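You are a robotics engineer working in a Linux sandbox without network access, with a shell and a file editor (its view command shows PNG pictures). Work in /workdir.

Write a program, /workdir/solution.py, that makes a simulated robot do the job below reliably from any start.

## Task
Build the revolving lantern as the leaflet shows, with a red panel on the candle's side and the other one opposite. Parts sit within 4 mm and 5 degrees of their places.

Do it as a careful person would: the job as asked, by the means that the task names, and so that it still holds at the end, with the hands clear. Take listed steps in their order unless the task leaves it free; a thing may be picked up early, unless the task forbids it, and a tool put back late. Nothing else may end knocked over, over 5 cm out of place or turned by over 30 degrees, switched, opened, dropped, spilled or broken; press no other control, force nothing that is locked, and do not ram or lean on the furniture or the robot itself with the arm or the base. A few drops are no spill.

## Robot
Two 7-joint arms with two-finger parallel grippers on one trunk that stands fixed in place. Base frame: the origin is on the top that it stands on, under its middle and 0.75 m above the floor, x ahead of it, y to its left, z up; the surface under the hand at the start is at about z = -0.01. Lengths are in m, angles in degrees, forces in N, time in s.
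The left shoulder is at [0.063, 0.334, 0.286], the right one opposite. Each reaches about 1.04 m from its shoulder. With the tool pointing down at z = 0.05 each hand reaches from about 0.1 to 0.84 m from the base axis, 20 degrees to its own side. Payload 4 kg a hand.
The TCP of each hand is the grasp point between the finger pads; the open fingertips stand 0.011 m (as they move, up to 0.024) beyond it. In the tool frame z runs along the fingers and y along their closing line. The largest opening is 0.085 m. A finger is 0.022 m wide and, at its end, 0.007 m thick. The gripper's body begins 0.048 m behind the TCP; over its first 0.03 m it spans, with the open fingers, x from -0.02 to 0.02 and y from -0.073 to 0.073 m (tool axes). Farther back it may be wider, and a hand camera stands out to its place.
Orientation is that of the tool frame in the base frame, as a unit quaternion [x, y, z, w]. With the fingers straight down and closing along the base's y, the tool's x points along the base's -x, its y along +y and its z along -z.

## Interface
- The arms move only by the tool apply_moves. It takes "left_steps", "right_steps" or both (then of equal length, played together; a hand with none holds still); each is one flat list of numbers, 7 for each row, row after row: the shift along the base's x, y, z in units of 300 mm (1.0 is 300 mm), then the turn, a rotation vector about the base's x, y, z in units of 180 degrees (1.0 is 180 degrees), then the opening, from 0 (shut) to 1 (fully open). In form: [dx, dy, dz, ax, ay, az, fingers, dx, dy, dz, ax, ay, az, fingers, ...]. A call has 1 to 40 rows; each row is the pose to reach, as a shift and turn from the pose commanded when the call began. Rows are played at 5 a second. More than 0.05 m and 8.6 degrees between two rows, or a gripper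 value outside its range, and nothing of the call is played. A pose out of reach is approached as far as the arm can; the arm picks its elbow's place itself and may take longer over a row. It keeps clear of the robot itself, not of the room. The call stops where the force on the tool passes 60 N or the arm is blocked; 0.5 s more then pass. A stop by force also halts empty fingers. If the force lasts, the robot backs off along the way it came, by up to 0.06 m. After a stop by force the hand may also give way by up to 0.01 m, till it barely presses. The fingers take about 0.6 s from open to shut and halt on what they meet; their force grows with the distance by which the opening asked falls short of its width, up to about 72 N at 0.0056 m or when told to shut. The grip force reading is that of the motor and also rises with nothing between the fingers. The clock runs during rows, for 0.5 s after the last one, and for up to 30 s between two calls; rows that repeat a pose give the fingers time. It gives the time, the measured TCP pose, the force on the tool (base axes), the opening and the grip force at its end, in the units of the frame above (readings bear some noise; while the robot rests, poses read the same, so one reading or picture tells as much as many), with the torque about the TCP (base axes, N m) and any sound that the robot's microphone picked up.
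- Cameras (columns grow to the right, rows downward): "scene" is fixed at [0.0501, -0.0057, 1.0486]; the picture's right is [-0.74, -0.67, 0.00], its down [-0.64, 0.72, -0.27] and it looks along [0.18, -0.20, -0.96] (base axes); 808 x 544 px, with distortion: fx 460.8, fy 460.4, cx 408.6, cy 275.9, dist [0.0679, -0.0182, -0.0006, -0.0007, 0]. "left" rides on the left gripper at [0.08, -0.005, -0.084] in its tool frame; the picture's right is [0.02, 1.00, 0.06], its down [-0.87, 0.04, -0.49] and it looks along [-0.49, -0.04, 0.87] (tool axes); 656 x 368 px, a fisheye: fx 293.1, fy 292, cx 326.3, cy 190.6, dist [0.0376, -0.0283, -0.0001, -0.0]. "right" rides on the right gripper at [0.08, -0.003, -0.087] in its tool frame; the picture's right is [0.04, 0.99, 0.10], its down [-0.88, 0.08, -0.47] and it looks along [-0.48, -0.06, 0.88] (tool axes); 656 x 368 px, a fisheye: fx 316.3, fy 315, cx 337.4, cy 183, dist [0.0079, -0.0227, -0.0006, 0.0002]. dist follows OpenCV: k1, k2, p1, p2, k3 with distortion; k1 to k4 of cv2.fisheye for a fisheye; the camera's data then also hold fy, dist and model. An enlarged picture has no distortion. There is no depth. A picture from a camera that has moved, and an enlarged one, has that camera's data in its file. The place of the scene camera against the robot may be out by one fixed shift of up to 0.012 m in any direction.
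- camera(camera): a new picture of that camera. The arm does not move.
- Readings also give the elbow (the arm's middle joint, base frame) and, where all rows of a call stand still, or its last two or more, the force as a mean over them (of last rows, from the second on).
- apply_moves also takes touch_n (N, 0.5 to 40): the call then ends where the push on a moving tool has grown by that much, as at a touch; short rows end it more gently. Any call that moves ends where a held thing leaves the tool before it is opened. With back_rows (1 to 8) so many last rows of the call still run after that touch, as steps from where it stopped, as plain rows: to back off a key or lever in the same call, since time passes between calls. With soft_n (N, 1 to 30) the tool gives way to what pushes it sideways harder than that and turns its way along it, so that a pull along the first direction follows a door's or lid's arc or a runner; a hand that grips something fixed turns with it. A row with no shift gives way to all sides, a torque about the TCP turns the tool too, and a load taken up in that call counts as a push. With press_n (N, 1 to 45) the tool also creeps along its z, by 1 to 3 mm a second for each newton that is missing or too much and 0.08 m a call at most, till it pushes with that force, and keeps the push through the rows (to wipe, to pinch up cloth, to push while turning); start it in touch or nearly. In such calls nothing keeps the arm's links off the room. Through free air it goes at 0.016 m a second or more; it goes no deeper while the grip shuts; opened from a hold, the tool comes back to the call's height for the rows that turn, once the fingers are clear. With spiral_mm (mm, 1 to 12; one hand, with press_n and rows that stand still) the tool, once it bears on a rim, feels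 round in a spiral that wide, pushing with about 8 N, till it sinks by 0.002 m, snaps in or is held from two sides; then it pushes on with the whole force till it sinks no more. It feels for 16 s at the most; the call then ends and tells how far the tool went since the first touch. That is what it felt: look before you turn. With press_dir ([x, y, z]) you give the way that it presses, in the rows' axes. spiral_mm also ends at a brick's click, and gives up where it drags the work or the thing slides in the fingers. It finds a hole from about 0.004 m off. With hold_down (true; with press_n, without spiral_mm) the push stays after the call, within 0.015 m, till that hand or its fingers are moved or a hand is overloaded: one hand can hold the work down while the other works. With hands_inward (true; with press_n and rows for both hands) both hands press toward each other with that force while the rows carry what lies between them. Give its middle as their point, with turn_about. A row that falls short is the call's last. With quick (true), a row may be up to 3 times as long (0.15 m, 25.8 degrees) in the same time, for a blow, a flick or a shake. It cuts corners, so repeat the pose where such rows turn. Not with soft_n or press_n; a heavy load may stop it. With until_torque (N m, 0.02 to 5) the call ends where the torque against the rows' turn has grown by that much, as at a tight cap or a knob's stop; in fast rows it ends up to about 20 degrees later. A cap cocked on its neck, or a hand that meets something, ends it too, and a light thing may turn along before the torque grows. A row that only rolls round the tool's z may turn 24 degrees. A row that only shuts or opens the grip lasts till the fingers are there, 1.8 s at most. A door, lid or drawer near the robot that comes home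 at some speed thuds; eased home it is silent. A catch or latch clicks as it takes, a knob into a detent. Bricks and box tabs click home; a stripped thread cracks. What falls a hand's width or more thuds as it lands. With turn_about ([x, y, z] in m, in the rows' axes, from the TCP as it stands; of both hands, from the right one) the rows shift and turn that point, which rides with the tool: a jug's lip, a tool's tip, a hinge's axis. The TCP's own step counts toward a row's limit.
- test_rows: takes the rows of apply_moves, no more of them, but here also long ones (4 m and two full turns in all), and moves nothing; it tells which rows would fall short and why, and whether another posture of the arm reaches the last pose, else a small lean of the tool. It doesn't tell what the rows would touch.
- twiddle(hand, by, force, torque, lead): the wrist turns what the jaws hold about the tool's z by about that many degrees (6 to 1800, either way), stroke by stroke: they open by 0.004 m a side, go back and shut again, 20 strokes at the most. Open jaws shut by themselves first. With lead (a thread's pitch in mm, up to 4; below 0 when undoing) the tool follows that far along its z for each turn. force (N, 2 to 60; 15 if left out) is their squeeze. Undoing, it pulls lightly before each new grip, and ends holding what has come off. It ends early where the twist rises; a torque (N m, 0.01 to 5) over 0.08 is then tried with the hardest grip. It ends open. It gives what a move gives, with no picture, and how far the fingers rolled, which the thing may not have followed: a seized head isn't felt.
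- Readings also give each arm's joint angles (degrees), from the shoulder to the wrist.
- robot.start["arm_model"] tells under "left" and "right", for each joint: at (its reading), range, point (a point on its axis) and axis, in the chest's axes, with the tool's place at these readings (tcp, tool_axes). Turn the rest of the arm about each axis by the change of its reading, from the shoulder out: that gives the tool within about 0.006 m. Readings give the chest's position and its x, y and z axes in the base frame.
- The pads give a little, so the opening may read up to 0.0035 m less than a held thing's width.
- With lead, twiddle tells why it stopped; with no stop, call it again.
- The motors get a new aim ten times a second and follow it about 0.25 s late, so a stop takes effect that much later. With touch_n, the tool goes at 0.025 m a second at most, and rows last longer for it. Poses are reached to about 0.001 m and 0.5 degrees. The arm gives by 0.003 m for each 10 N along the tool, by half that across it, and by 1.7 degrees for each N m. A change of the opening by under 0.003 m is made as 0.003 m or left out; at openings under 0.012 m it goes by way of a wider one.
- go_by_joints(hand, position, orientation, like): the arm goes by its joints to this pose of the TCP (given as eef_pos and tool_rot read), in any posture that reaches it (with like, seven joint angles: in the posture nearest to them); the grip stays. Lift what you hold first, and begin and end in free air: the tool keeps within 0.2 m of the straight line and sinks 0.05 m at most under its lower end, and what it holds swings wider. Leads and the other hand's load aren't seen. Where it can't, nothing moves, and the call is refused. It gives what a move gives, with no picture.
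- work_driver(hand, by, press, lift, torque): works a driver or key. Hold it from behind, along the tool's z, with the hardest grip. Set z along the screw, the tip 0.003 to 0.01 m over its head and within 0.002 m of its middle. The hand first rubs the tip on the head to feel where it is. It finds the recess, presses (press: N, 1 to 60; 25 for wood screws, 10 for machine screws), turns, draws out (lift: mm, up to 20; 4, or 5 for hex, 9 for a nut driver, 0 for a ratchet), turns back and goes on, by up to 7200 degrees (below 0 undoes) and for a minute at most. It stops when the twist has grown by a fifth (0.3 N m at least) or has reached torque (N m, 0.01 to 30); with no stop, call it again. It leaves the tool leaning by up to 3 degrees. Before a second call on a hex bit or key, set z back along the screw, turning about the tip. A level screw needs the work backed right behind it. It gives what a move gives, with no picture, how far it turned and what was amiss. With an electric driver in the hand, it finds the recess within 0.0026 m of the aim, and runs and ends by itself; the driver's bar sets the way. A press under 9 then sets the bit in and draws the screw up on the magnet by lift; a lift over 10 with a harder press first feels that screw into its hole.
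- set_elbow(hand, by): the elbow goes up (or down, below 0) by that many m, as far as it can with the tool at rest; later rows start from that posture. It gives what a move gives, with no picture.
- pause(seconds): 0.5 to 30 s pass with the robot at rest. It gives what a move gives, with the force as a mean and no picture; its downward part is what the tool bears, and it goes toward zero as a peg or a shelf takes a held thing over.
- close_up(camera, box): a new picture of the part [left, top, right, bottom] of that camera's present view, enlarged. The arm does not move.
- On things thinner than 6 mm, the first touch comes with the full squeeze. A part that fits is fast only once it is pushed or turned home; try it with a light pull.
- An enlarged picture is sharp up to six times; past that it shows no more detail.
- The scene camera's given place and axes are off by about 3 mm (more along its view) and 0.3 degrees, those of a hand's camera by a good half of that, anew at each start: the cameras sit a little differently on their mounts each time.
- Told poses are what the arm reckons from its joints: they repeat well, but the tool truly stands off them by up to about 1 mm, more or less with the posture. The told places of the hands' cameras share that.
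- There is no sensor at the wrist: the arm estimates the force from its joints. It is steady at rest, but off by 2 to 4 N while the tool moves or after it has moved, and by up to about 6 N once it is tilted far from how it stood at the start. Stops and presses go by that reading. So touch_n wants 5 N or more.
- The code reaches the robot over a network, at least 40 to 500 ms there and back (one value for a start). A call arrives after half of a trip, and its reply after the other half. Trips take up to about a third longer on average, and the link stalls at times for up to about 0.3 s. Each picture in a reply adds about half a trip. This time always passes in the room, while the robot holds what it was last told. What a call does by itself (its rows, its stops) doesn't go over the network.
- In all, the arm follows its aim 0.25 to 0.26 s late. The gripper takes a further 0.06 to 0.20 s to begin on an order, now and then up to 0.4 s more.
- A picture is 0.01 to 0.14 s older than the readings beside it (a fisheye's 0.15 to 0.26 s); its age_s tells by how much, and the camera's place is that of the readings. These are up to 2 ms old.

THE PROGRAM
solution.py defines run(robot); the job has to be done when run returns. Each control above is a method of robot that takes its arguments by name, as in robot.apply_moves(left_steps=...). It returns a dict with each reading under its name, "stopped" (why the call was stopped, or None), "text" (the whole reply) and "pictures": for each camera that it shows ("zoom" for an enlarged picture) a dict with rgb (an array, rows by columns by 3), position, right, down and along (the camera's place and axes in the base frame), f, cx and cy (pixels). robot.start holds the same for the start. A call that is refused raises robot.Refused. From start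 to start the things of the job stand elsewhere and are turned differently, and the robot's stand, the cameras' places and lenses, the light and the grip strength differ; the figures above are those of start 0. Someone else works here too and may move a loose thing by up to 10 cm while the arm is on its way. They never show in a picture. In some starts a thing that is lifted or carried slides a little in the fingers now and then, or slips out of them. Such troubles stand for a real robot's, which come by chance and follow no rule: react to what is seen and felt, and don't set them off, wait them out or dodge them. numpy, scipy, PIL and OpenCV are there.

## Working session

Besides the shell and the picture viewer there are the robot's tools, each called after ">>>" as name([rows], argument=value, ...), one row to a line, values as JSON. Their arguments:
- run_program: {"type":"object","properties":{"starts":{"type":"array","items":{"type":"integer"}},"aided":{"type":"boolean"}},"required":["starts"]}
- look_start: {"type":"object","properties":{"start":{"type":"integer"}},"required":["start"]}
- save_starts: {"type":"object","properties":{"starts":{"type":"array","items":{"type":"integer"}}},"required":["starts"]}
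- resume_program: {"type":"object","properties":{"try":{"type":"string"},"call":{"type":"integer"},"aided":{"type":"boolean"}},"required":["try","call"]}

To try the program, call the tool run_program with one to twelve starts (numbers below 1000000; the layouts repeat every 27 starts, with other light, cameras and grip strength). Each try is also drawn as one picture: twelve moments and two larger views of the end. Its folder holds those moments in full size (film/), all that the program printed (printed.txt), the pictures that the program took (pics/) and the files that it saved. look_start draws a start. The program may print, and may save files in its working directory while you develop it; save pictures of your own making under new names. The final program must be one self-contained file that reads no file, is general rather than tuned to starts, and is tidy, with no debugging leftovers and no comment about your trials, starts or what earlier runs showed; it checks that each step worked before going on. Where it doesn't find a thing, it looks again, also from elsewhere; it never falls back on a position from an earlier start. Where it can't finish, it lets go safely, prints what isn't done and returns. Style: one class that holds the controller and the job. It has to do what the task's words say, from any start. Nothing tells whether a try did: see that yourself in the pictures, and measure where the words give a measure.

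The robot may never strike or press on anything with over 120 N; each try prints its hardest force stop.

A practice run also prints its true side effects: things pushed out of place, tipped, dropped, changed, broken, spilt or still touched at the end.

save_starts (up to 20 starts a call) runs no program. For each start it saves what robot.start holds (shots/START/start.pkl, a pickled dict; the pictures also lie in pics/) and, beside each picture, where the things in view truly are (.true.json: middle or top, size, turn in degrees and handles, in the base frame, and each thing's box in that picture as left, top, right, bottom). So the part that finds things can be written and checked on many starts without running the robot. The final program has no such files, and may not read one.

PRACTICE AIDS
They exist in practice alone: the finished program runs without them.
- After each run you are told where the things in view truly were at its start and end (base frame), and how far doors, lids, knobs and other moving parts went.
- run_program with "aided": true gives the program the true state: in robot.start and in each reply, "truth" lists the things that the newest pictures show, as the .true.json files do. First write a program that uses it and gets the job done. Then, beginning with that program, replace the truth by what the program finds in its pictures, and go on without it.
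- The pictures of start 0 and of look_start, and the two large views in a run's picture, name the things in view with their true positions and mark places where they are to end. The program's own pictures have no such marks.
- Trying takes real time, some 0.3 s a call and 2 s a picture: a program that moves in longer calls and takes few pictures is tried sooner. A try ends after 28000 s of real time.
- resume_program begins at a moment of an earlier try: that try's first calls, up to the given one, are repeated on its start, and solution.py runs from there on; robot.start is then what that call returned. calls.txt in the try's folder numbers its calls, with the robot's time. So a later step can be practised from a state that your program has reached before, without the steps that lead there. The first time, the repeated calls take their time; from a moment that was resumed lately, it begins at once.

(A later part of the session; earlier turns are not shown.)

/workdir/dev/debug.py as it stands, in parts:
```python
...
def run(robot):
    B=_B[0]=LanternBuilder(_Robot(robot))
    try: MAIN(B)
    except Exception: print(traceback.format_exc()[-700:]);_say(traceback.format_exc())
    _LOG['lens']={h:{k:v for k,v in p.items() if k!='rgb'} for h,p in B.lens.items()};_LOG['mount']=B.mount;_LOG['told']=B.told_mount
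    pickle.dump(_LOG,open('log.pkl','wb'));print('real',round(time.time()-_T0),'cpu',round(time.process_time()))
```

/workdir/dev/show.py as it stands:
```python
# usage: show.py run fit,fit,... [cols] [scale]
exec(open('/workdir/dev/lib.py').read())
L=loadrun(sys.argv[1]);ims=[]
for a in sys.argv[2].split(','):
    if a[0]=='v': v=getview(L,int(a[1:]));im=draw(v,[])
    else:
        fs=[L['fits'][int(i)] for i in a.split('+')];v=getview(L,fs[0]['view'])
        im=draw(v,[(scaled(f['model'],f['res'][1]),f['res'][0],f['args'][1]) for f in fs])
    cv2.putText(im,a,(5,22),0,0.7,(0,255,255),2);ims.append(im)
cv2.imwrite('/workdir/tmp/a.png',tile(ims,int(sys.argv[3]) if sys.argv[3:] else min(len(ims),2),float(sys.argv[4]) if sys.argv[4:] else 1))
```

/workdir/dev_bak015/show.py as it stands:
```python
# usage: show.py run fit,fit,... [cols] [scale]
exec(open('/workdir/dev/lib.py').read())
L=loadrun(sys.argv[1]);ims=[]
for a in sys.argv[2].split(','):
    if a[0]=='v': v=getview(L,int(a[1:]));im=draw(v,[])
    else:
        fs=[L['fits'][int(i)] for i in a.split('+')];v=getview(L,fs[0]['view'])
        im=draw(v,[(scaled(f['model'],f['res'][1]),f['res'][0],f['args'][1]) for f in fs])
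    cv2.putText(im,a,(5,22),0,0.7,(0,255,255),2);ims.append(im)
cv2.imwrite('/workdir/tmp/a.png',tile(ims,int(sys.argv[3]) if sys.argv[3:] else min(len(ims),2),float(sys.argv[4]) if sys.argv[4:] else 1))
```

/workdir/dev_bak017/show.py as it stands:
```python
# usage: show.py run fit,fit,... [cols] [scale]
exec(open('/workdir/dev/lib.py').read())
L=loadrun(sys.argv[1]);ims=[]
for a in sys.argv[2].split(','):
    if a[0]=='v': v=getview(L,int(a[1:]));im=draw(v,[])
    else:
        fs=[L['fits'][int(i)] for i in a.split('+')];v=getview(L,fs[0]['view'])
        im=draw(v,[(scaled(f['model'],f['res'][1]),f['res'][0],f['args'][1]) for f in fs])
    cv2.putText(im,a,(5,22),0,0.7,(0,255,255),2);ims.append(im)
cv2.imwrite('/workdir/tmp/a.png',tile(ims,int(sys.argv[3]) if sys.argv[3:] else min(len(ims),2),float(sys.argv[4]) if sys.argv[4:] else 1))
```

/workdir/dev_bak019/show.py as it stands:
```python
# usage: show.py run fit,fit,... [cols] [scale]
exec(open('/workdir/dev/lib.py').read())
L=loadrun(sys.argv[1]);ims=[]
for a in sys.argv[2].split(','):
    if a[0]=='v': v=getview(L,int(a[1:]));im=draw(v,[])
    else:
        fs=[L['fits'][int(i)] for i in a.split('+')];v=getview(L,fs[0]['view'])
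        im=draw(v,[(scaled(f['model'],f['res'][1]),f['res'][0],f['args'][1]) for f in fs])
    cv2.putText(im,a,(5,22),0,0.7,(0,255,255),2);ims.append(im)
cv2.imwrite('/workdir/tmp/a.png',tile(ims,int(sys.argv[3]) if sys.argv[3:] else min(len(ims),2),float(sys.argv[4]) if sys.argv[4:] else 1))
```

>>> run_program(starts=[7,13,32,29,31,38], aided=true)

```text
start 7: the program ran to its end; ended at 1017 s after 430 calls; force stops 0; side effects: none; picture: runs/022_start7/film.png
truly, at the start (base frame, m): lantern base middle [0.279, -0.274, 0.016], turned -88.0 degrees; lantern post middle [0.204, 0.06, 0.072], turned 63.0 degrees; lantern post middle [0.183, 0.018, 0.072], turned 63.0 degrees; lantern post middle [0.161, -0.023, 0.072], turned -114.0 degrees; lantern post middle [0.119, -0.107, 0.072], turned 153.0 degrees; spindle middle [0.14, -0.065, 0.047], turned 127.0 degrees; short candle middle [0.429, -0.099, 0.013], turned -44.0 degrees; fish drum middle [0.326, -0.058, 0.023], turned -101.0 degrees; red panel middle [0.182, -0.437, 0.052], turned -101.0 degrees; yellow panel middle [0.29, -0.458, 0.052], turned 79.0 degrees; yellow panel middle [0.256, -0.451, 0.052], turned -101.0 degrees; red panel middle [0.219, -0.444, 0.052], turned 79.0 degrees; lantern crown middle [0.302, -0.663, 0.017], turned 169.0 degrees; mosquito coil box middle [0.677, 0.138, 0.056], turned -95.0 degrees; leaflet middle [0.604, -0.274, 0.122], turned -80.0 degrees; panel rack middle [0.236, -0.448, 0.009], turned -101.0 degrees
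truly, at the end (base frame, m): lantern base middle [0.28, -0.273, 0.016], turned -88.0 degrees; lantern post middle [0.204, 0.06, 0.072], turned 63.0 degrees; lantern post middle [0.226, -0.223, 0.072], turned 2.0 degrees; lantern post middle [0.334, -0.324, 0.072], turned -178.0 degrees; lantern post middle [0.118, -0.107, 0.072], turned 153.0 degrees; spindle middle [0.28, -0.273, 0.047], turned -163.0 degrees; short candle middle [0.26, -0.274, 0.039], turned -114.0 degrees; fish drum middle [0.291, -0.086, 0.022], turned 71.0 degrees; red panel middle [0.182, -0.437, 0.052], turned -101.0 degrees; yellow panel middle [0.29, -0.458, 0.052], turned 79.0 degrees; yellow panel middle [0.256, -0.451, 0.052], turned -101.0 degrees; red panel middle [0.219, -0.444, 0.052], turned 79.0 degrees; lantern crown middle [0.302, -0.663, 0.017], turned 169.0 degrees; panel rack middle [0.236, -0.448, 0.009], turned -101.0 degrees; leaflet middle [0.604, -0.274, 0.122], turned -80.0 degrees; post rack middle [0.161, -0.024, 0.011], turned -117.0 degrees
drum the fingers had no room to take the drum
Traceback (most recent call last):
  File "solution.py", line 1772, in run
    try: MAIN(B)
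         ~~~~^^^
  File "solution.py", line 1783, in MAIN
    try: B.build_in(name,seat)
         ~~~~~~~~~~^^^^^^^^^^^
  File "solution.py", line 1749, in f
    pickle.dump({k:v for k,v in self.__dict__.items() if k not in('robot','readings')},open(f"state_{len(_LOG['calls'])}.pkl",'wb'))
    ~~~~~~~~~~~^^^^^^^^^^^^^^^^^^^^^^^^^^^^^^^^^^^^^^^^^^^^^^^^^^^^^^^^^^^^^^^^^^^^^^^^^^^^^^^^^^^^^^^^^^^^^^^^^^^^^^^^^^^^^^^^^^^^^
AttributeError: Can't get local object 'MAIN.<locals>.<lambda>'

real 1029 cpu 179

start 13: the program ran to its end; ended at 1204 s after 426 calls; force stops 0; side effects: none; picture: runs/022_start13/film.png
truly, at the start (base frame, m): lantern base middle [0.198, -0.021, 0.015], turned 89.0 degrees; lantern post middle [0.162, 0.296, 0.073], turned -92.0 degrees; lantern post middle [0.157, 0.151, 0.073], turned 88.0 degrees; lantern post middle [0.164, 0.344, 0.073], turned -95.0 degrees; lantern post middle [0.159, 0.199, 0.073], turned 174.0 degrees; spindle middle [0.161, 0.247, 0.046], turned 70.0 degrees; short candle middle [0.284, 0.237, 0.012], turned 62.0 degrees; fish drum middle [0.344, 0.157, 0.022], turned 118.0 degrees; red panel middle [0.209, -0.191, 0.052], turned -87.0 degrees; yellow panel middle [0.169, -0.193, 0.052], turned -87.0 degrees; yellow panel middle [0.285, -0.187, 0.052], turned 93.0 degrees; red panel middle [0.247, -0.189, 0.052], turned -87.0 degrees; lantern crown middle [0.233, -0.438, 0.016], turned -92.0 degrees; leaflet middle [0.549, 0.008, 0.133], turned -99.0 degrees; panel rack middle [0.228, -0.19, 0.008], turned -87.0 degrees; post rack middle [0.161, 0.247, 0.01], turned -92.0 degrees
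truly, at the end (base frame, m): lantern base middle [0.197, -0.021, 0.015], turned 89.0 degrees; lantern post middle [0.111, 0.363, 0.005], turned 99.0 degrees; lantern post middle [0.158, 0.15, 0.073], turned 88.0 degrees; lantern post middle [0.166, 0.343, 0.073], turned -92.0 degrees; lantern post middle [0.079, -0.017, 0.005], turned 179.0 degrees; spindle middle [0.198, -0.021, 0.046], turned -165.0 degrees; short candle middle [0.217, -0.02, 0.039], turned -25.0 degrees; fish drum middle [0.198, -0.021, 0.08], turned 85.0 degrees; red panel middle [0.209, -0.191, 0.052], turned -87.0 degrees; yellow panel middle [0.169, -0.193, 0.052], turned -87.0 degrees; yellow panel middle [0.285, -0.187, 0.052], turned 93.0 degrees; red panel middle [0.247, -0.189, 0.052], turned -87.0 degrees; lantern crown middle [0.233, -0.438, 0.016], turned -92.0 degrees; stack of craft paper middle [0.5, -0.468, 0.003], turned -114.0 degrees
post 2 the post 2 is nowhere to be seen
post 3 no hand reaches the post 3
Traceback (most recent call last):
  File "solution.py", line 1772, in run
    try: MAIN(B)
         ~~~~^^^
  File "solution.py", line 1783, in MAIN
    try: B.build_in(name,seat)
         ~~~~~~~~~~^^^^^^^^^^^
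  File "solution.py", line 1749, in f
    pickle.dump({k:v for k,v in self.__dict__.items() if k not in('robot','readings')},open(f"state_{len(_LOG['calls'])}.pkl",'wb'))
    ~~~~~~~~~~~^^^^^^^^^^^^^^^^^^^^^^^^^^^^^^^^^^^^^^^^^^^^^^^^^^^^^^^^^^^^^^^^^^^^^^^^^^^^^^^^^^^^^^^^^^^^^^^^^^^^^^^^^^^^^^^^^^^^^
AttributeError: Can't get local object 'MAIN.<locals>.<lambda>'

real 1106 cpu 210

start 32: the program ran to its end; ended at 1066 s after 484 calls; force stops 0; side effects: none; picture: runs/022_start32/film.png
truly, at the start (base frame, m): lantern base middle [0.309, 0.129, 0.01], turned -127.0 degrees; lantern post middle [0.237, 0.5, 0.072], turned 74.0 degrees; lantern post middle [0.223, 0.451, 0.072], turned -108.0 degrees; lantern post middle [0.209, 0.402, 0.072], turned 77.0 degrees; lantern post middle [0.181, 0.304, 0.072], turned 74.0 degrees; spindle middle [0.195, 0.353, 0.044], turned 2.0 degrees; short candle middle [0.419, 0.55, 0.007], turned -70.0 degrees; fish drum middle [0.134, 0.146, 0.019], turned -123.0 degrees; red panel middle [0.235, -0.06, 0.05], turned -103.0 degrees; yellow panel middle [0.193, -0.05, 0.05], turned 77.0 degrees; yellow panel middle [0.156, -0.042, 0.05], turned -103.0 degrees; red panel middle [0.275, -0.07, 0.05], turned 77.0 degrees; lantern crown middle [0.327, -0.288, 0.011], turned 96.0 degrees; panel rack middle [0.214, -0.055, 0.003], turned -103.0 degrees; leaflet middle [0.594, 0.198, 0.116], turned -95.0 degrees; post rack middle [0.209, 0.402, 0.005], turned -106.0 degrees
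truly, at the end (base frame, m): lantern base middle [0.309, 0.129, 0.01], turned -127.0 degrees; lantern post middle [0.236, 0.501, 0.072], turned 74.0 degrees; lantern post middle [0.228, 0.117, 0.072], turned -37.0 degrees; lantern post middle [0.389, 0.14, 0.072], turned 53.0 degrees; lantern post middle [0.179, 0.304, 0.072], turned 74.0 degrees; spindle middle [0.309, 0.128, 0.044], turned -153.0 degrees; short candle middle [0.291, 0.141, 0.036], turned -97.0 degrees; fish drum middle [0.309, 0.129, 0.08], turned -146.0 degrees; red panel middle [0.235, -0.06, 0.05], turned -103.0 degrees; yellow panel middle [0.193, -0.05, 0.05], turned 77.0 degrees; yellow panel middle [0.156, -0.042, 0.05], turned -103.0 degrees; red panel middle [0.275, -0.07, 0.05], turned 77.0 degrees; lantern crown middle [0.327, -0.288, 0.011], turned 96.0 degrees; leaflet middle [0.594, 0.198, 0.116], turned -95.0 degrees; panel rack middle [0.214, -0.055, 0.003], turned -103.0 degrees; post rack middle [0.208, 0.402, 0.005], turned -106.0 degrees
Traceback (most recent call last):
  File "solution.py", line 1772, in run
    try: MAIN(B)
         ~~~~^^^
  File "solution.py", line 1783, in MAIN
    try: B.build_in(name,seat)
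         ~~~~~~~~~~^^^^^^^^^^^
  File "solution.py", line 1749, in f
    pickle.dump({k:v for k,v in self.__dict__.items() if k not in('robot','readings')},open(f"state_{len(_LOG['calls'])}.pkl",'wb'))
    ~~~~~~~~~~~^^^^^^^^^^^^^^^^^^^^^^^^^^^^^^^^^^^^^^^^^^^^^^^^^^^^^^^^^^^^^^^^^^^^^^^^^^^^^^^^^^^^^^^^^^^^^^^^^^^^^^^^^^^^^^^^^^^^^
AttributeError: Can't get local object 'MAIN.<locals>.<lambda>'

real 1097 cpu 195

start 29: the program ran to its end; ended at 1113 s after 447 calls; force stops 0; side effects: none; picture: runs/022_start29/film.png
truly, at the start (base frame, m): lantern base middle [0.341, -0.104, 0.015], turned 178.0 degrees; lantern post middle [0.1, 0.214, 0.077], turned 95.0 degrees; lantern post middle [0.115, 0.007, 0.078], turned -86.0 degrees; lantern post middle [0.108, 0.11, 0.077], turned 94.0 degrees; lantern post middle [0.112, 0.059, 0.077], turned 94.0 degrees; spindle middle [0.104, 0.162, 0.049], turned 174.0 degrees; short candle middle [0.375, 0.248, 0.011], turned -102.0 degrees; fish drum middle [0.091, -0.156, 0.023], turned -130.0 degrees; red panel middle [0.372, -0.315, 0.055], turned -84.0 degrees; yellow panel middle [0.33, -0.319, 0.055], turned -84.0 degrees; yellow panel middle [0.289, -0.323, 0.055], turned -84.0 degrees; red panel middle [0.415, -0.31, 0.055], turned -84.0 degrees; lantern crown middle [0.306, -0.502, 0.016], turned -105.0 degrees; leaflet middle [0.599, -0.098, 0.122], turned -101.0 degrees; panel rack middle [0.352, -0.317, 0.007], turned -84.0 degrees; mosquito coil box middle [0.655, 0.297, 0.057], turned -109.0 degrees
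truly, at the end (base frame, m): lantern base middle [0.341, -0.103, 0.015], turned 178.0 degrees; lantern post middle [0.1, 0.214, 0.077], turned 95.0 degrees; lantern post middle [0.115, 0.007, 0.078], turned -86.0 degrees; lantern post middle [0.285, -0.043, 0.077], turned 88.0 degrees; lantern post middle [0.397, -0.163, 0.077], turned 178.0 degrees; spindle middle [0.341, -0.103, 0.049], turned 43.0 degrees; short candle middle [0.342, -0.081, 0.04], turned -168.0 degrees; fish drum middle [0.341, -0.103, 0.085], turned -93.0 degrees; red panel middle [0.372, -0.315, 0.055], turned -84.0 degrees; yellow panel middle [0.33, -0.319, 0.055], turned -84.0 degrees; yellow panel middle [0.289, -0.323, 0.055], turned -84.0 degrees; red panel middle [0.415, -0.31, 0.055], turned -84.0 degrees; lantern crown middle [0.306, -0.502, 0.016], turned -105.0 degrees; leaflet middle [0.599, -0.098, 0.122], turned -101.0 degrees; panel rack middle [0.352, -0.317, 0.007], turned -84.0 degrees; post rack middle [0.108, 0.11, 0.009], turned -86.0 degrees
Traceback (most recent call last):
  File "solution.py", line 1772, in run
    try: MAIN(B)
         ~~~~^^^
  File "solution.py", line 1783, in MAIN
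    try: B.build_in(name,seat)
         ~~~~~~~~~~^^^^^^^^^^^
  File "solution.py", line 1749, in f
    pickle.dump({k:v for k,v in self.__dict__.items() if k not in('robot','readings')},open(f"state_{len(_LOG['calls'])}.pkl",'wb'))
    ~~~~~~~~~~~^^^^^^^^^^^^^^^^^^^^^^^^^^^^^^^^^^^^^^^^^^^^^^^^^^^^^^^^^^^^^^^^^^^^^^^^^^^^^^^^^^^^^^^^^^^^^^^^^^^^^^^^^^^^^^^^^^^^^
AttributeError: Can't get local object 'MAIN.<locals>.<lambda>'

real 1091 cpu 178

start 31: the program ran to its end; ended at 755 s after 365 calls; force stops 0; side effects: none; picture: runs/022_start31/film.png
truly, at the start (base frame, m): lantern base middle [0.319, -0.163, 0.011], turned -105.0 degrees; lantern post middle [0.226, 0.184, 0.074], turned -6.0 degrees; lantern post middle [0.219, 0.132, 0.074], turned 82.0 degrees; lantern post middle [0.197, -0.025, 0.074], turned 82.0 degrees; lantern post middle [0.211, 0.079, 0.074], turned 85.0 degrees; spindle middle [0.204, 0.027, 0.045], turned 96.0 degrees; short candle middle [0.275, 0.339, 0.007], turned 38.0 degrees; fish drum middle [0.345, 0.255, 0.019], turned 35.0 degrees; red panel middle [0.283, -0.351, 0.052], turned 69.0 degrees; yellow panel middle [0.322, -0.366, 0.052], turned 69.0 degrees; yellow panel middle [0.362, -0.381, 0.052], turned 69.0 degrees; red panel middle [0.403, -0.398, 0.052], turned 69.0 degrees; lantern crown middle [0.372, -0.619, 0.012], turned -81.0 degrees; post rack middle [0.211, 0.079, 0.005], turned -98.0 degrees; stack of craft paper middle [0.635, -0.673, -0.003], turned -113.0 degrees; leaflet middle [0.601, -0.178, 0.122], turned -100.0 degrees
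truly, at the end (base frame, m): lantern base middle [0.32, -0.163, 0.011], turned -105.0 degrees; lantern post middle [0.226, 0.182, 0.074], turned -6.0 degrees; lantern post middle [0.361, -0.235, 0.074], turned 75.0 degrees; lantern post middle [0.196, -0.026, 0.074], turned 82.0 degrees; lantern post middle [0.278, -0.091, 0.074], turned 165.0 degrees; spindle middle [0.32, -0.163, 0.045], turned 9.0 degrees; short candle middle [0.298, -0.157, 0.037], turned -76.0 degrees; fish drum middle [0.32, -0.162, 0.082], turned 72.0 degrees; red panel middle [0.283, -0.351, 0.052], turned 69.0 degrees; yellow panel middle [0.322, -0.366, 0.052], turned 69.0 degrees; yellow panel middle [0.362, -0.381, 0.052], turned 69.0 degrees; red panel middle [0.403, -0.398, 0.052], turned 69.0 degrees; lantern crown middle [0.372, -0.619, 0.012], turned -81.0 degrees; post rack middle [0.211, 0.078, 0.005], turned -98.0 degrees; leaflet middle [0.601, -0.178, 0.122], turned -100.0 degrees; panel rack middle [0.343, -0.374, 0.003], turned -111.0 degrees
Traceback (most recent call last):
  File "solution.py", line 1772, in run
    try: MAIN(B)
         ~~~~^^^
  File "solution.py", line 1783, in MAIN
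    try: B.build_in(name,seat)
         ~~~~~~~~~~^^^^^^^^^^^
  File "solution.py", line 1749, in f
    pickle.dump({k:v for k,v in self.__dict__.items() if k not in('robot','readings')},open(f"state_{len(_LOG['calls'])}.pkl",'wb'))
    ~~~~~~~~~~~^^^^^^^^^^^^^^^^^^^^^^^^^^^^^^^^^^^^^^^^^^^^^^^^^^^^^^^^^^^^^^^^^^^^^^^^^^^^^^^^^^^^^^^^^^^^^^^^^^^^^^^^^^^^^^^^^^^^^
AttributeError: Can't get local object 'MAIN.<locals>.<lambda>'

real 781 cpu 135

start 38: the program ran to its end; ended at 1285 s after 519 calls; force stops 0; side effects: none; picture: runs/022_start38/film.png
truly, at the start (base frame, m): lantern base middle [0.191, -0.171, 0.016], turned 115.0 degrees; lantern post middle [0.146, 0.215, 0.078], turned -17.0 degrees; lantern post middle [0.134, 0.165, 0.078], turned 73.0 degrees; lantern post middle [0.1, 0.015, 0.078], turned 77.0 degrees; lantern post middle [0.112, 0.065, 0.078], turned -106.0 degrees; spindle middle [0.123, 0.115, 0.05], turned 135.0 degrees; short candle middle [0.256, 0.007, 0.013], turned -133.0 degrees; fish drum middle [0.3, 0.189, 0.024], turned 24.0 degrees; red panel middle [0.324, -0.367, 0.056], turned -88.0 degrees; yellow panel middle [0.283, -0.369, 0.056], turned -88.0 degrees; yellow panel middle [0.366, -0.366, 0.056], turned 92.0 degrees; red panel middle [0.405, -0.365, 0.056], turned 92.0 degrees; lantern crown middle [0.111, -0.637, 0.017], turned -144.0 degrees; leaflet middle [0.498, -0.017, 0.121], turned -89.0 degrees; panel rack middle [0.345, -0.367, 0.009], turned -88.0 degrees; post rack middle [0.123, 0.115, 0.011], turned -103.0 degrees
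truly, at the end (base frame, m): lantern base middle [0.179, -0.221, 0.016], turned 115.0 degrees; lantern post middle [0.145, 0.215, 0.078], turned -17.0 degrees; lantern post middle [0.103, -0.193, 0.078], turned 25.0 degrees; lantern post middle [0.1, 0.015, 0.078], turned 77.0 degrees; lantern post middle [0.255, -0.249, 0.078], turned -155.0 degrees; spindle middle [0.179, -0.221, 0.05], turned 40.0 degrees; short candle middle [0.198, -0.212, 0.041], turned 136.0 degrees; fish drum middle [0.179, -0.221, 0.086], turned 70.0 degrees; red panel middle [0.324, -0.367, 0.056], turned -88.0 degrees; yellow panel middle [0.283, -0.369, 0.056], turned -88.0 degrees; yellow panel middle [0.366, -0.366, 0.056], turned 92.0 degrees; red panel middle [0.405, -0.365, 0.056], turned 92.0 degrees; lantern crown middle [0.111, -0.637, 0.017], turned -144.0 degrees; panel rack middle [0.345, -0.367, 0.009], turned -88.0 degrees; leaflet middle [0.498, -0.017, 0.121], turned -89.0 degrees; post rack middle [0.123, 0.115, 0.011], turned -103.0 degrees
Traceback (most recent call last):
  File "solution.py", line 1772, in run
    try: MAIN(B)
         ~~~~^^^
  File "solution.py", line 1783, in MAIN
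    try: B.build_in(name,seat)
         ~~~~~~~~~~^^^^^^^^^^^
  File "solution.py", line 1749, in f
    pickle.dump({k:v for k,v in self.__dict__.items() if k not in('robot','readings')},open(f"state_{len(_LOG['calls'])}.pkl",'wb'))
    ~~~~~~~~~~~^^^^^^^^^^^^^^^^^^^^^^^^^^^^^^^^^^^^^^^^^^^^^^^^^^^^^^^^^^^^^^^^^^^^^^^^^^^^^^^^^^^^^^^^^^^^^^^^^^^^^^^^^^^^^^^^^^^^^
AttributeError: Can't get local object 'MAIN.<locals>.<lambda>'

real 1224 cpu 176
```

```bash
cd /workdir && sed -i "s/not in('robot','readings')/not in('robot','readings','insert')/; s/print(traceback.format_exc()\[-700:\])/print(traceback.format_exc()[-120:])/" dev/debug.py; python3 dev/sum.py '022_*' | cut -c1-1500
```

```text
022_start13 1203.3 s0.9650 z-0.0052 | ca@32 !slip mov(efit#97 1.9 2.6 0.1 r0.3) S#0(0.70 90 90 [ 1 3 -1]) S#1(0.78 90 90 [ 1 3 -0]) HAND_ r3.0 | sp@112 !slip S#2(0.79 0 0 [ 0 0 -2]) S#3(0.80 0 0 [ 0 1 -1]) r-0.8 | dr@188 !slip S#4(0.86 0 0 [ 1 1 -0]) S#5(0.93 0 0 [0 1 0]) l-0.2 | po2@255 !slip S#6(0.20 53 0 [-85 41 66]) S#7(0.14 0 90 [-167 81 56]) !the post 2 is nowhere to be seen S#8(0.18 125 0 [-76 40 74]) S#9(0.18 90 90 [-157 115 3]) !the post 2 is nowhere to be seen S#10(0.29 90 90 [-4 53 -0]) S#11(0.15 25 90 [-171 87 55]) !the post 2 is nowhere to be seen S#12(0.34 86 90 [ 1 22 1]) S#13(0.22 90 90 [-178 109 -0]) !the post 2 is nowhere to be seen | po3@379 !slip S#14(0.77 90 90 [ 0 -0 -2]) S#15(0.69 90 90 [ 1 1 -1]) !no hand reaches the post 3 AttributeError: Can't get local object 'MAIN.<locals>.<lambda>'
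022_start29 1112.1 s1.0365 z-0.0062 | ca@31 mov(efit#93 1.1 3.7 0.1 r0.1) !slip S#0(0.29 95 90 [-83 136 2]) S#1(0.78 90 90 [-2 2 -0]) S#2(0.75 90 90 [ 2 1 -0]) HAND_ low(held#100 0.52) r1.7 | sp@117 !slip S#3(0.68 90 90 [-0 1 0]) S#4(0.78 90 90 [ 0 0 -0]) HAND_ r0.4 | dr@202 !slip S#5(0.83 0 0 [1 1 0]) S#6(0.94 0 0 [ 1 1 -0]) l-0.7 | po2@269 !slip S#7(0.77 90 90 [-0 1 -1]) S#8(0.95 90 90 [-0 1 -0]) HAND_ r0.9 | po3@359 !slip S#9(0.78 90 90 [ 0 0 -1]) S#10(0.89 90 90 [0 0 0]) HAND_ r1.7 AttributeError: Can't get local object 'MAIN.<locals>.<lambda>'
022_start31 755.1 s1.0544 z-0.0104 | ca@31 !slip S#0(0.72 90 90 [ 2 0 -1]) S#1(0.80 90 90 [ 1 1 -0]) HAND_ r2.3 | sp@111 !slip r-0.1 | dr@162 !slip S#2(0.77 0 0 [ 0 1 -0]) S#3(0.91 0 0 [0 1 0]) l-0.7 | po2@229 !slip r0.3 | po3@280 !slip S#4(0.78 76 76 [-1 0 1]) S#5(0.85 76 76 [-1 0 0]) HAND_ r1.2 AttributeError: Can't get local object 'MAIN.<locals>.<lambda>'
022_start32 1066.3 s1.0220 z-0.0095 | ca@32 !slip S#0(0.72 90 90 [ 1 2 -0]) S#1(0.79 90 90 [ 1 1 -0]) HAND_ r-0.2 | sp@110 !slip S#2(0.26 78 90 [92 95 7]) S#3(0.36 90 90 [ 39 -133 0]) S#4(0.29 90 90 [ 42 -134 -0]) !the spindle is nowhere to be seen S#5(0.24 90 90 [99 93 -0]) S#6(0.66 90 90 [-1 -0 -1]) S#7(0.71 90 90 [-1 -0 -1]) HAND_ mov(held#132 -0.1 -0.2 3.5 r0.5) mov(held#136 -0.1 -0.1 3.5 r0.3) r3.3 | dr@243 !slip S#8(0.78 0 0 [ 0 -1 0]) S#9(0.93 0 0 [ 0 -1 0]) l-1.4 | po2@311 !slip S#10(0.84 90 90 [-1 -0 -0]) S#11(0.93 90 90 [-1 -0 1]) HAND_ r1.5 | po3@395 !slip S#12(0.79 90 90 [-0 -0 -0]) S#13(0.90 90 90 [-0 -0 0]) HAND_ r1.6 AttributeError: Can't get local object 'MAIN.<locals>.<lambda>'
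022_start38 1284.2 s1.0247 z-0.0046 | ca@32 !slip S#0(0.76 90 90 [-2 2 -1]) S#1(0.76 90 90 [ 2 -1 -1]) HAND_ low(efit#104 0.09) mov(efit#104 -9.5 16. -0. r0.9) !the base is not where it was l0.9 | sp@123 !slip S#2(0.57 90 90 [0 1 0]) S#3(0.76 90 90 [-0 1 0]) HAND_ mov(held#140 -3.9 -1.6 -3.8 r3.5) r20.1 r20.0 r20.3 r20.3 r20.3 r20.0 r20.4 r20.0 r20.2 r20.4 r20.0 r19.9 r20.2 !the spindle did not come to bear in its seat r20.7 r20.5 r20.8 r20.7 r20.6 r5.8 | dr@274 !slip S#4(0.82 0 0 [0 0 1]) S#5(0.93 0 0 [-0 0 0]) mov(held#163 -0.2 -0.2 -5.8 r0.2) l-0.6 | po2@343 !slip S#6(0.84 90 90 [-0 -0 -1]) S#7(0.94 90 90 [-0 0 -0]) HAND_ r1.5 | po3@429 !slip S#8(0.89 90 90 [ 0 -0 -1]) S#9(0.86 90 90 [ 0 0 -0]) mov(held#209 0.3 1.9 -3. r0.9) HAND_ l0.7 AttributeError: Can't get local object 'MAIN.<locals>.<lambda>'
022_start7 1017.0 s0.9373 z-0.0035 | ca@32 !slip | sp@50 !slip S#0(0.60 90 90 [ 1 0 -1]) S#1(0.73 90 90 [ 0 0 -1]) HAND_ l2.1 | dr@140 !slip S#2(0.43 130 143 [ 1 -2 3]) S#3(0.83 143 143 [1 1 0]) DRAG !the fingers had no room to take the drum low(efit#127 0.11) mov(efit#127 -4.7 -12.5 0. r0.3) !the drum is not where it was S#4(0.50 155 143 [ 1 2 -5]) S#5(0.66 37 143 [ 1 13 16]) !the fingers did not shut on the drum as they should S#6(0.87 143 143 [ 0 -0 1]) S#7(0.83 143 143 [ 1 0 -0]) DRAG !the fingers had no room to take the drum | po2@276 !slip S#8(0.83 90 90 [-0 -1 -0]) S#9(0.90 90 90 [-0 -1 -0]) HAND_ r1.7 | po3@359 !slip S#10(0.76 19 19 [ 0 -0 -0]) S#11(0.75 19 19 [ 1 -0 -0]) r1.6 AttributeError: Can't get local object 'MAIN.<locals>.<lambda>'
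```

```bash
cd /workdir && grep -n -A42 'stray#3' runs/022_start38/log.txt | grep -v 'STOP\|TEXT\|swing' | cut -c1-170; python3 dev/show.py 022_start38 133,140,144,148 4 0.5
```

```text
155: 470.2    stray#3 v35 spindle merit 0.76 lean 90 90 [-0.  1.  0.]
156- 470.2   recover spindle . -> None 
157- 480.4   set_fingers left 0.0324 -> None w 0.0327 g 0.0 F [-0.7, -1.3, 1.2] e [ 0.   0.2 -0.2 -0.   0.1 -0.2]
160- 496.5    fit#131 v38 refit spindle share 0.72 size 0.998 d [ 0.1 -0.3 -0.2] [ 0.3  0.2 -0. ]
161- 501.6    fit#132 v39 refit spindle share 0.79 size 0.999 d [ 0.1  0.5 -0.1] [ 0.1  0.  -0. ]
162- 507.0   feel_down left <205.7 99.2 23.7 y-57.4 t-12.4> -> -0.0002 w 0.0327 g 0.1 F [-1.2, -1.1, 1.3] e [-0.2 -0.  -0.2 -0.1 -0.   0. ]
163- 508.8   set_fingers left 0.0000 -> None w 0.0156 g 63.7 F [-1.3, -1.2, 1.3] e [-0.2 -0.2 -0.1 -0.1 -0.   0. ]
164- 508.8   grasp left spindle <0.0 19.9 5.0 y-90.0 t-78.0> 0.0164 -> None 
165- 510.6   take spindle <177.5 -222.0 24.1 y25.0 t0.0> -> None 
166- 524.7   follow left . -> None q [29.7, 7.8, 20.4, 131.7, -80.3, 66.0, -45.4] dq 20
167- 526.7   set_fingers right 0.0201 -> None w 0.0201 g 0.0 F [-0.3, 0.1, -1.5] e [-0.1  0.3 -0.1 -0.3 -0.  -0.2]
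168- 540.2   follow right . -> None q [44.1, -32.2, -54.6, 125.0, 38.7, 62.7, 121.6] dq 93
169- 541.5    fit#133 v40 look_at_held spindle share 0.77 size 1.000 d [0.1 1.  1.3] [-0.3 -0.3 -0.2]
172- 555.8   feel_down right <319.6 -52.6 371.4 y89.9 t14.7> -> -0.0004 w 0.0201 g 0.1 F [0.2, -0.4, 0.1] e [-0.3  0.3 -0.3 -0.   0.1 -0.1]
173- 557.6   set_fingers right 0.0000 -> None w 0.0039 g 59.0 F [0.0, -0.4, 0.5] e [-0.2  0.1  0.   0.1  0.1 -0.1]
174- 559.5   set_fingers left 0.0324 -> None w 0.0324 g 0.0 F [-3.2, -1.0, 1.9] e [-0.2  0.1 -0.1 -0.2 -0.2  0.1]
175- 561.9   hand_over spindle <177.5 -222.0 24.1 y25.0 t0.0> -> None 
176- 570.3   follow left . -> None q [-18.1, 7.7, 41.0, 90.0, -5.1, 84.3, 59.4] dq 41
177- 575.5   follow right . -> None q [35.7, 0.5, 1.3, 114.5, -3.9, 88.9, -8.7] dq 1
178- 576.9    fit#134 v41 fit_held spindle share 0.76 size 0.987 d [-0.6 -0.1  0.3] [ 0.   0.2 -0. ]
179- 576.9    fit#135 v41 fit_held spindle share 0.75 size 0.987 d [-0.5 -0.   0.5] [ 0.   0.1 -0. ]
180- 576.9    fit#136 v41 fit_held spindle share 0.80 size 0.992 d [-1.2 -0.4 -0.6] [-0.4  0.9 -0. ]
181- 576.9    fit#137 v41 refit base share 0.85 size 0.998 d [-0.9  0.9 -0.2] [ 0.2 -0.  -0.1]
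182- 583.2    fit#138 v42 fit_held spindle share 0.60 size 0.995 d [-0.5  0.1  0.4] [ 0.1  0.1 -0. ]
183- 583.2    fit#139 v42 fit_held spindle share 0.57 size 0.995 d [-0.2  0.2  0.8] [ 0.1  0.1 -0. ]
184- 583.2    fit#140 v42 fit_held spindle share 0.75 size 0.996 d [-3.9 -1.6 -3.8] [-1.5  3.5 -0. ]
185- 583.2    fit#141 v42 refit base share 0.81 size 1.001 d [-0.1 -0.4  0.2] [ 0.2 -0.   0.1]
188- 588.4   feel_down right <181.3 -219.5 98.3 y24.9 t-20.2> 0.0025 -> 0.0236 w 0.0039 g 58.8 F [-0.7, 0.3, 1.3] e [ 0.6  0.5  0.   0.   0.  -0.1]
191- 592.2   feel_down right <180.5 -219.8 98.3 y24.9 t-20.2> 0.0025 -> 0.0235 w 0.0039 g 58.9 F [-1.9, 0.1, 1.1] e [ 0.6  0.3  0.   0.1 -0.1 -0.1]
194- 596.0   feel_down right <182.0 -219.1 98.3 y24.9 t-20.2> 0.0025 -> 0.0238 w 0.0039 g 59.1 F [-1.0, -0.4, 1.2] e [ 0.8  0.1  0.   0.   0.  -0.1]
197- 599.7   feel_down right <181.6 -220.1 98.3 y24.9 t-20.2> 0.0025 -> 0.0238 w 0.0039 g 59.3 F [-0.7, -0.5, 1.2] e [ 0.7  0.2  0.   0.1 -0.1 -0.1]
```

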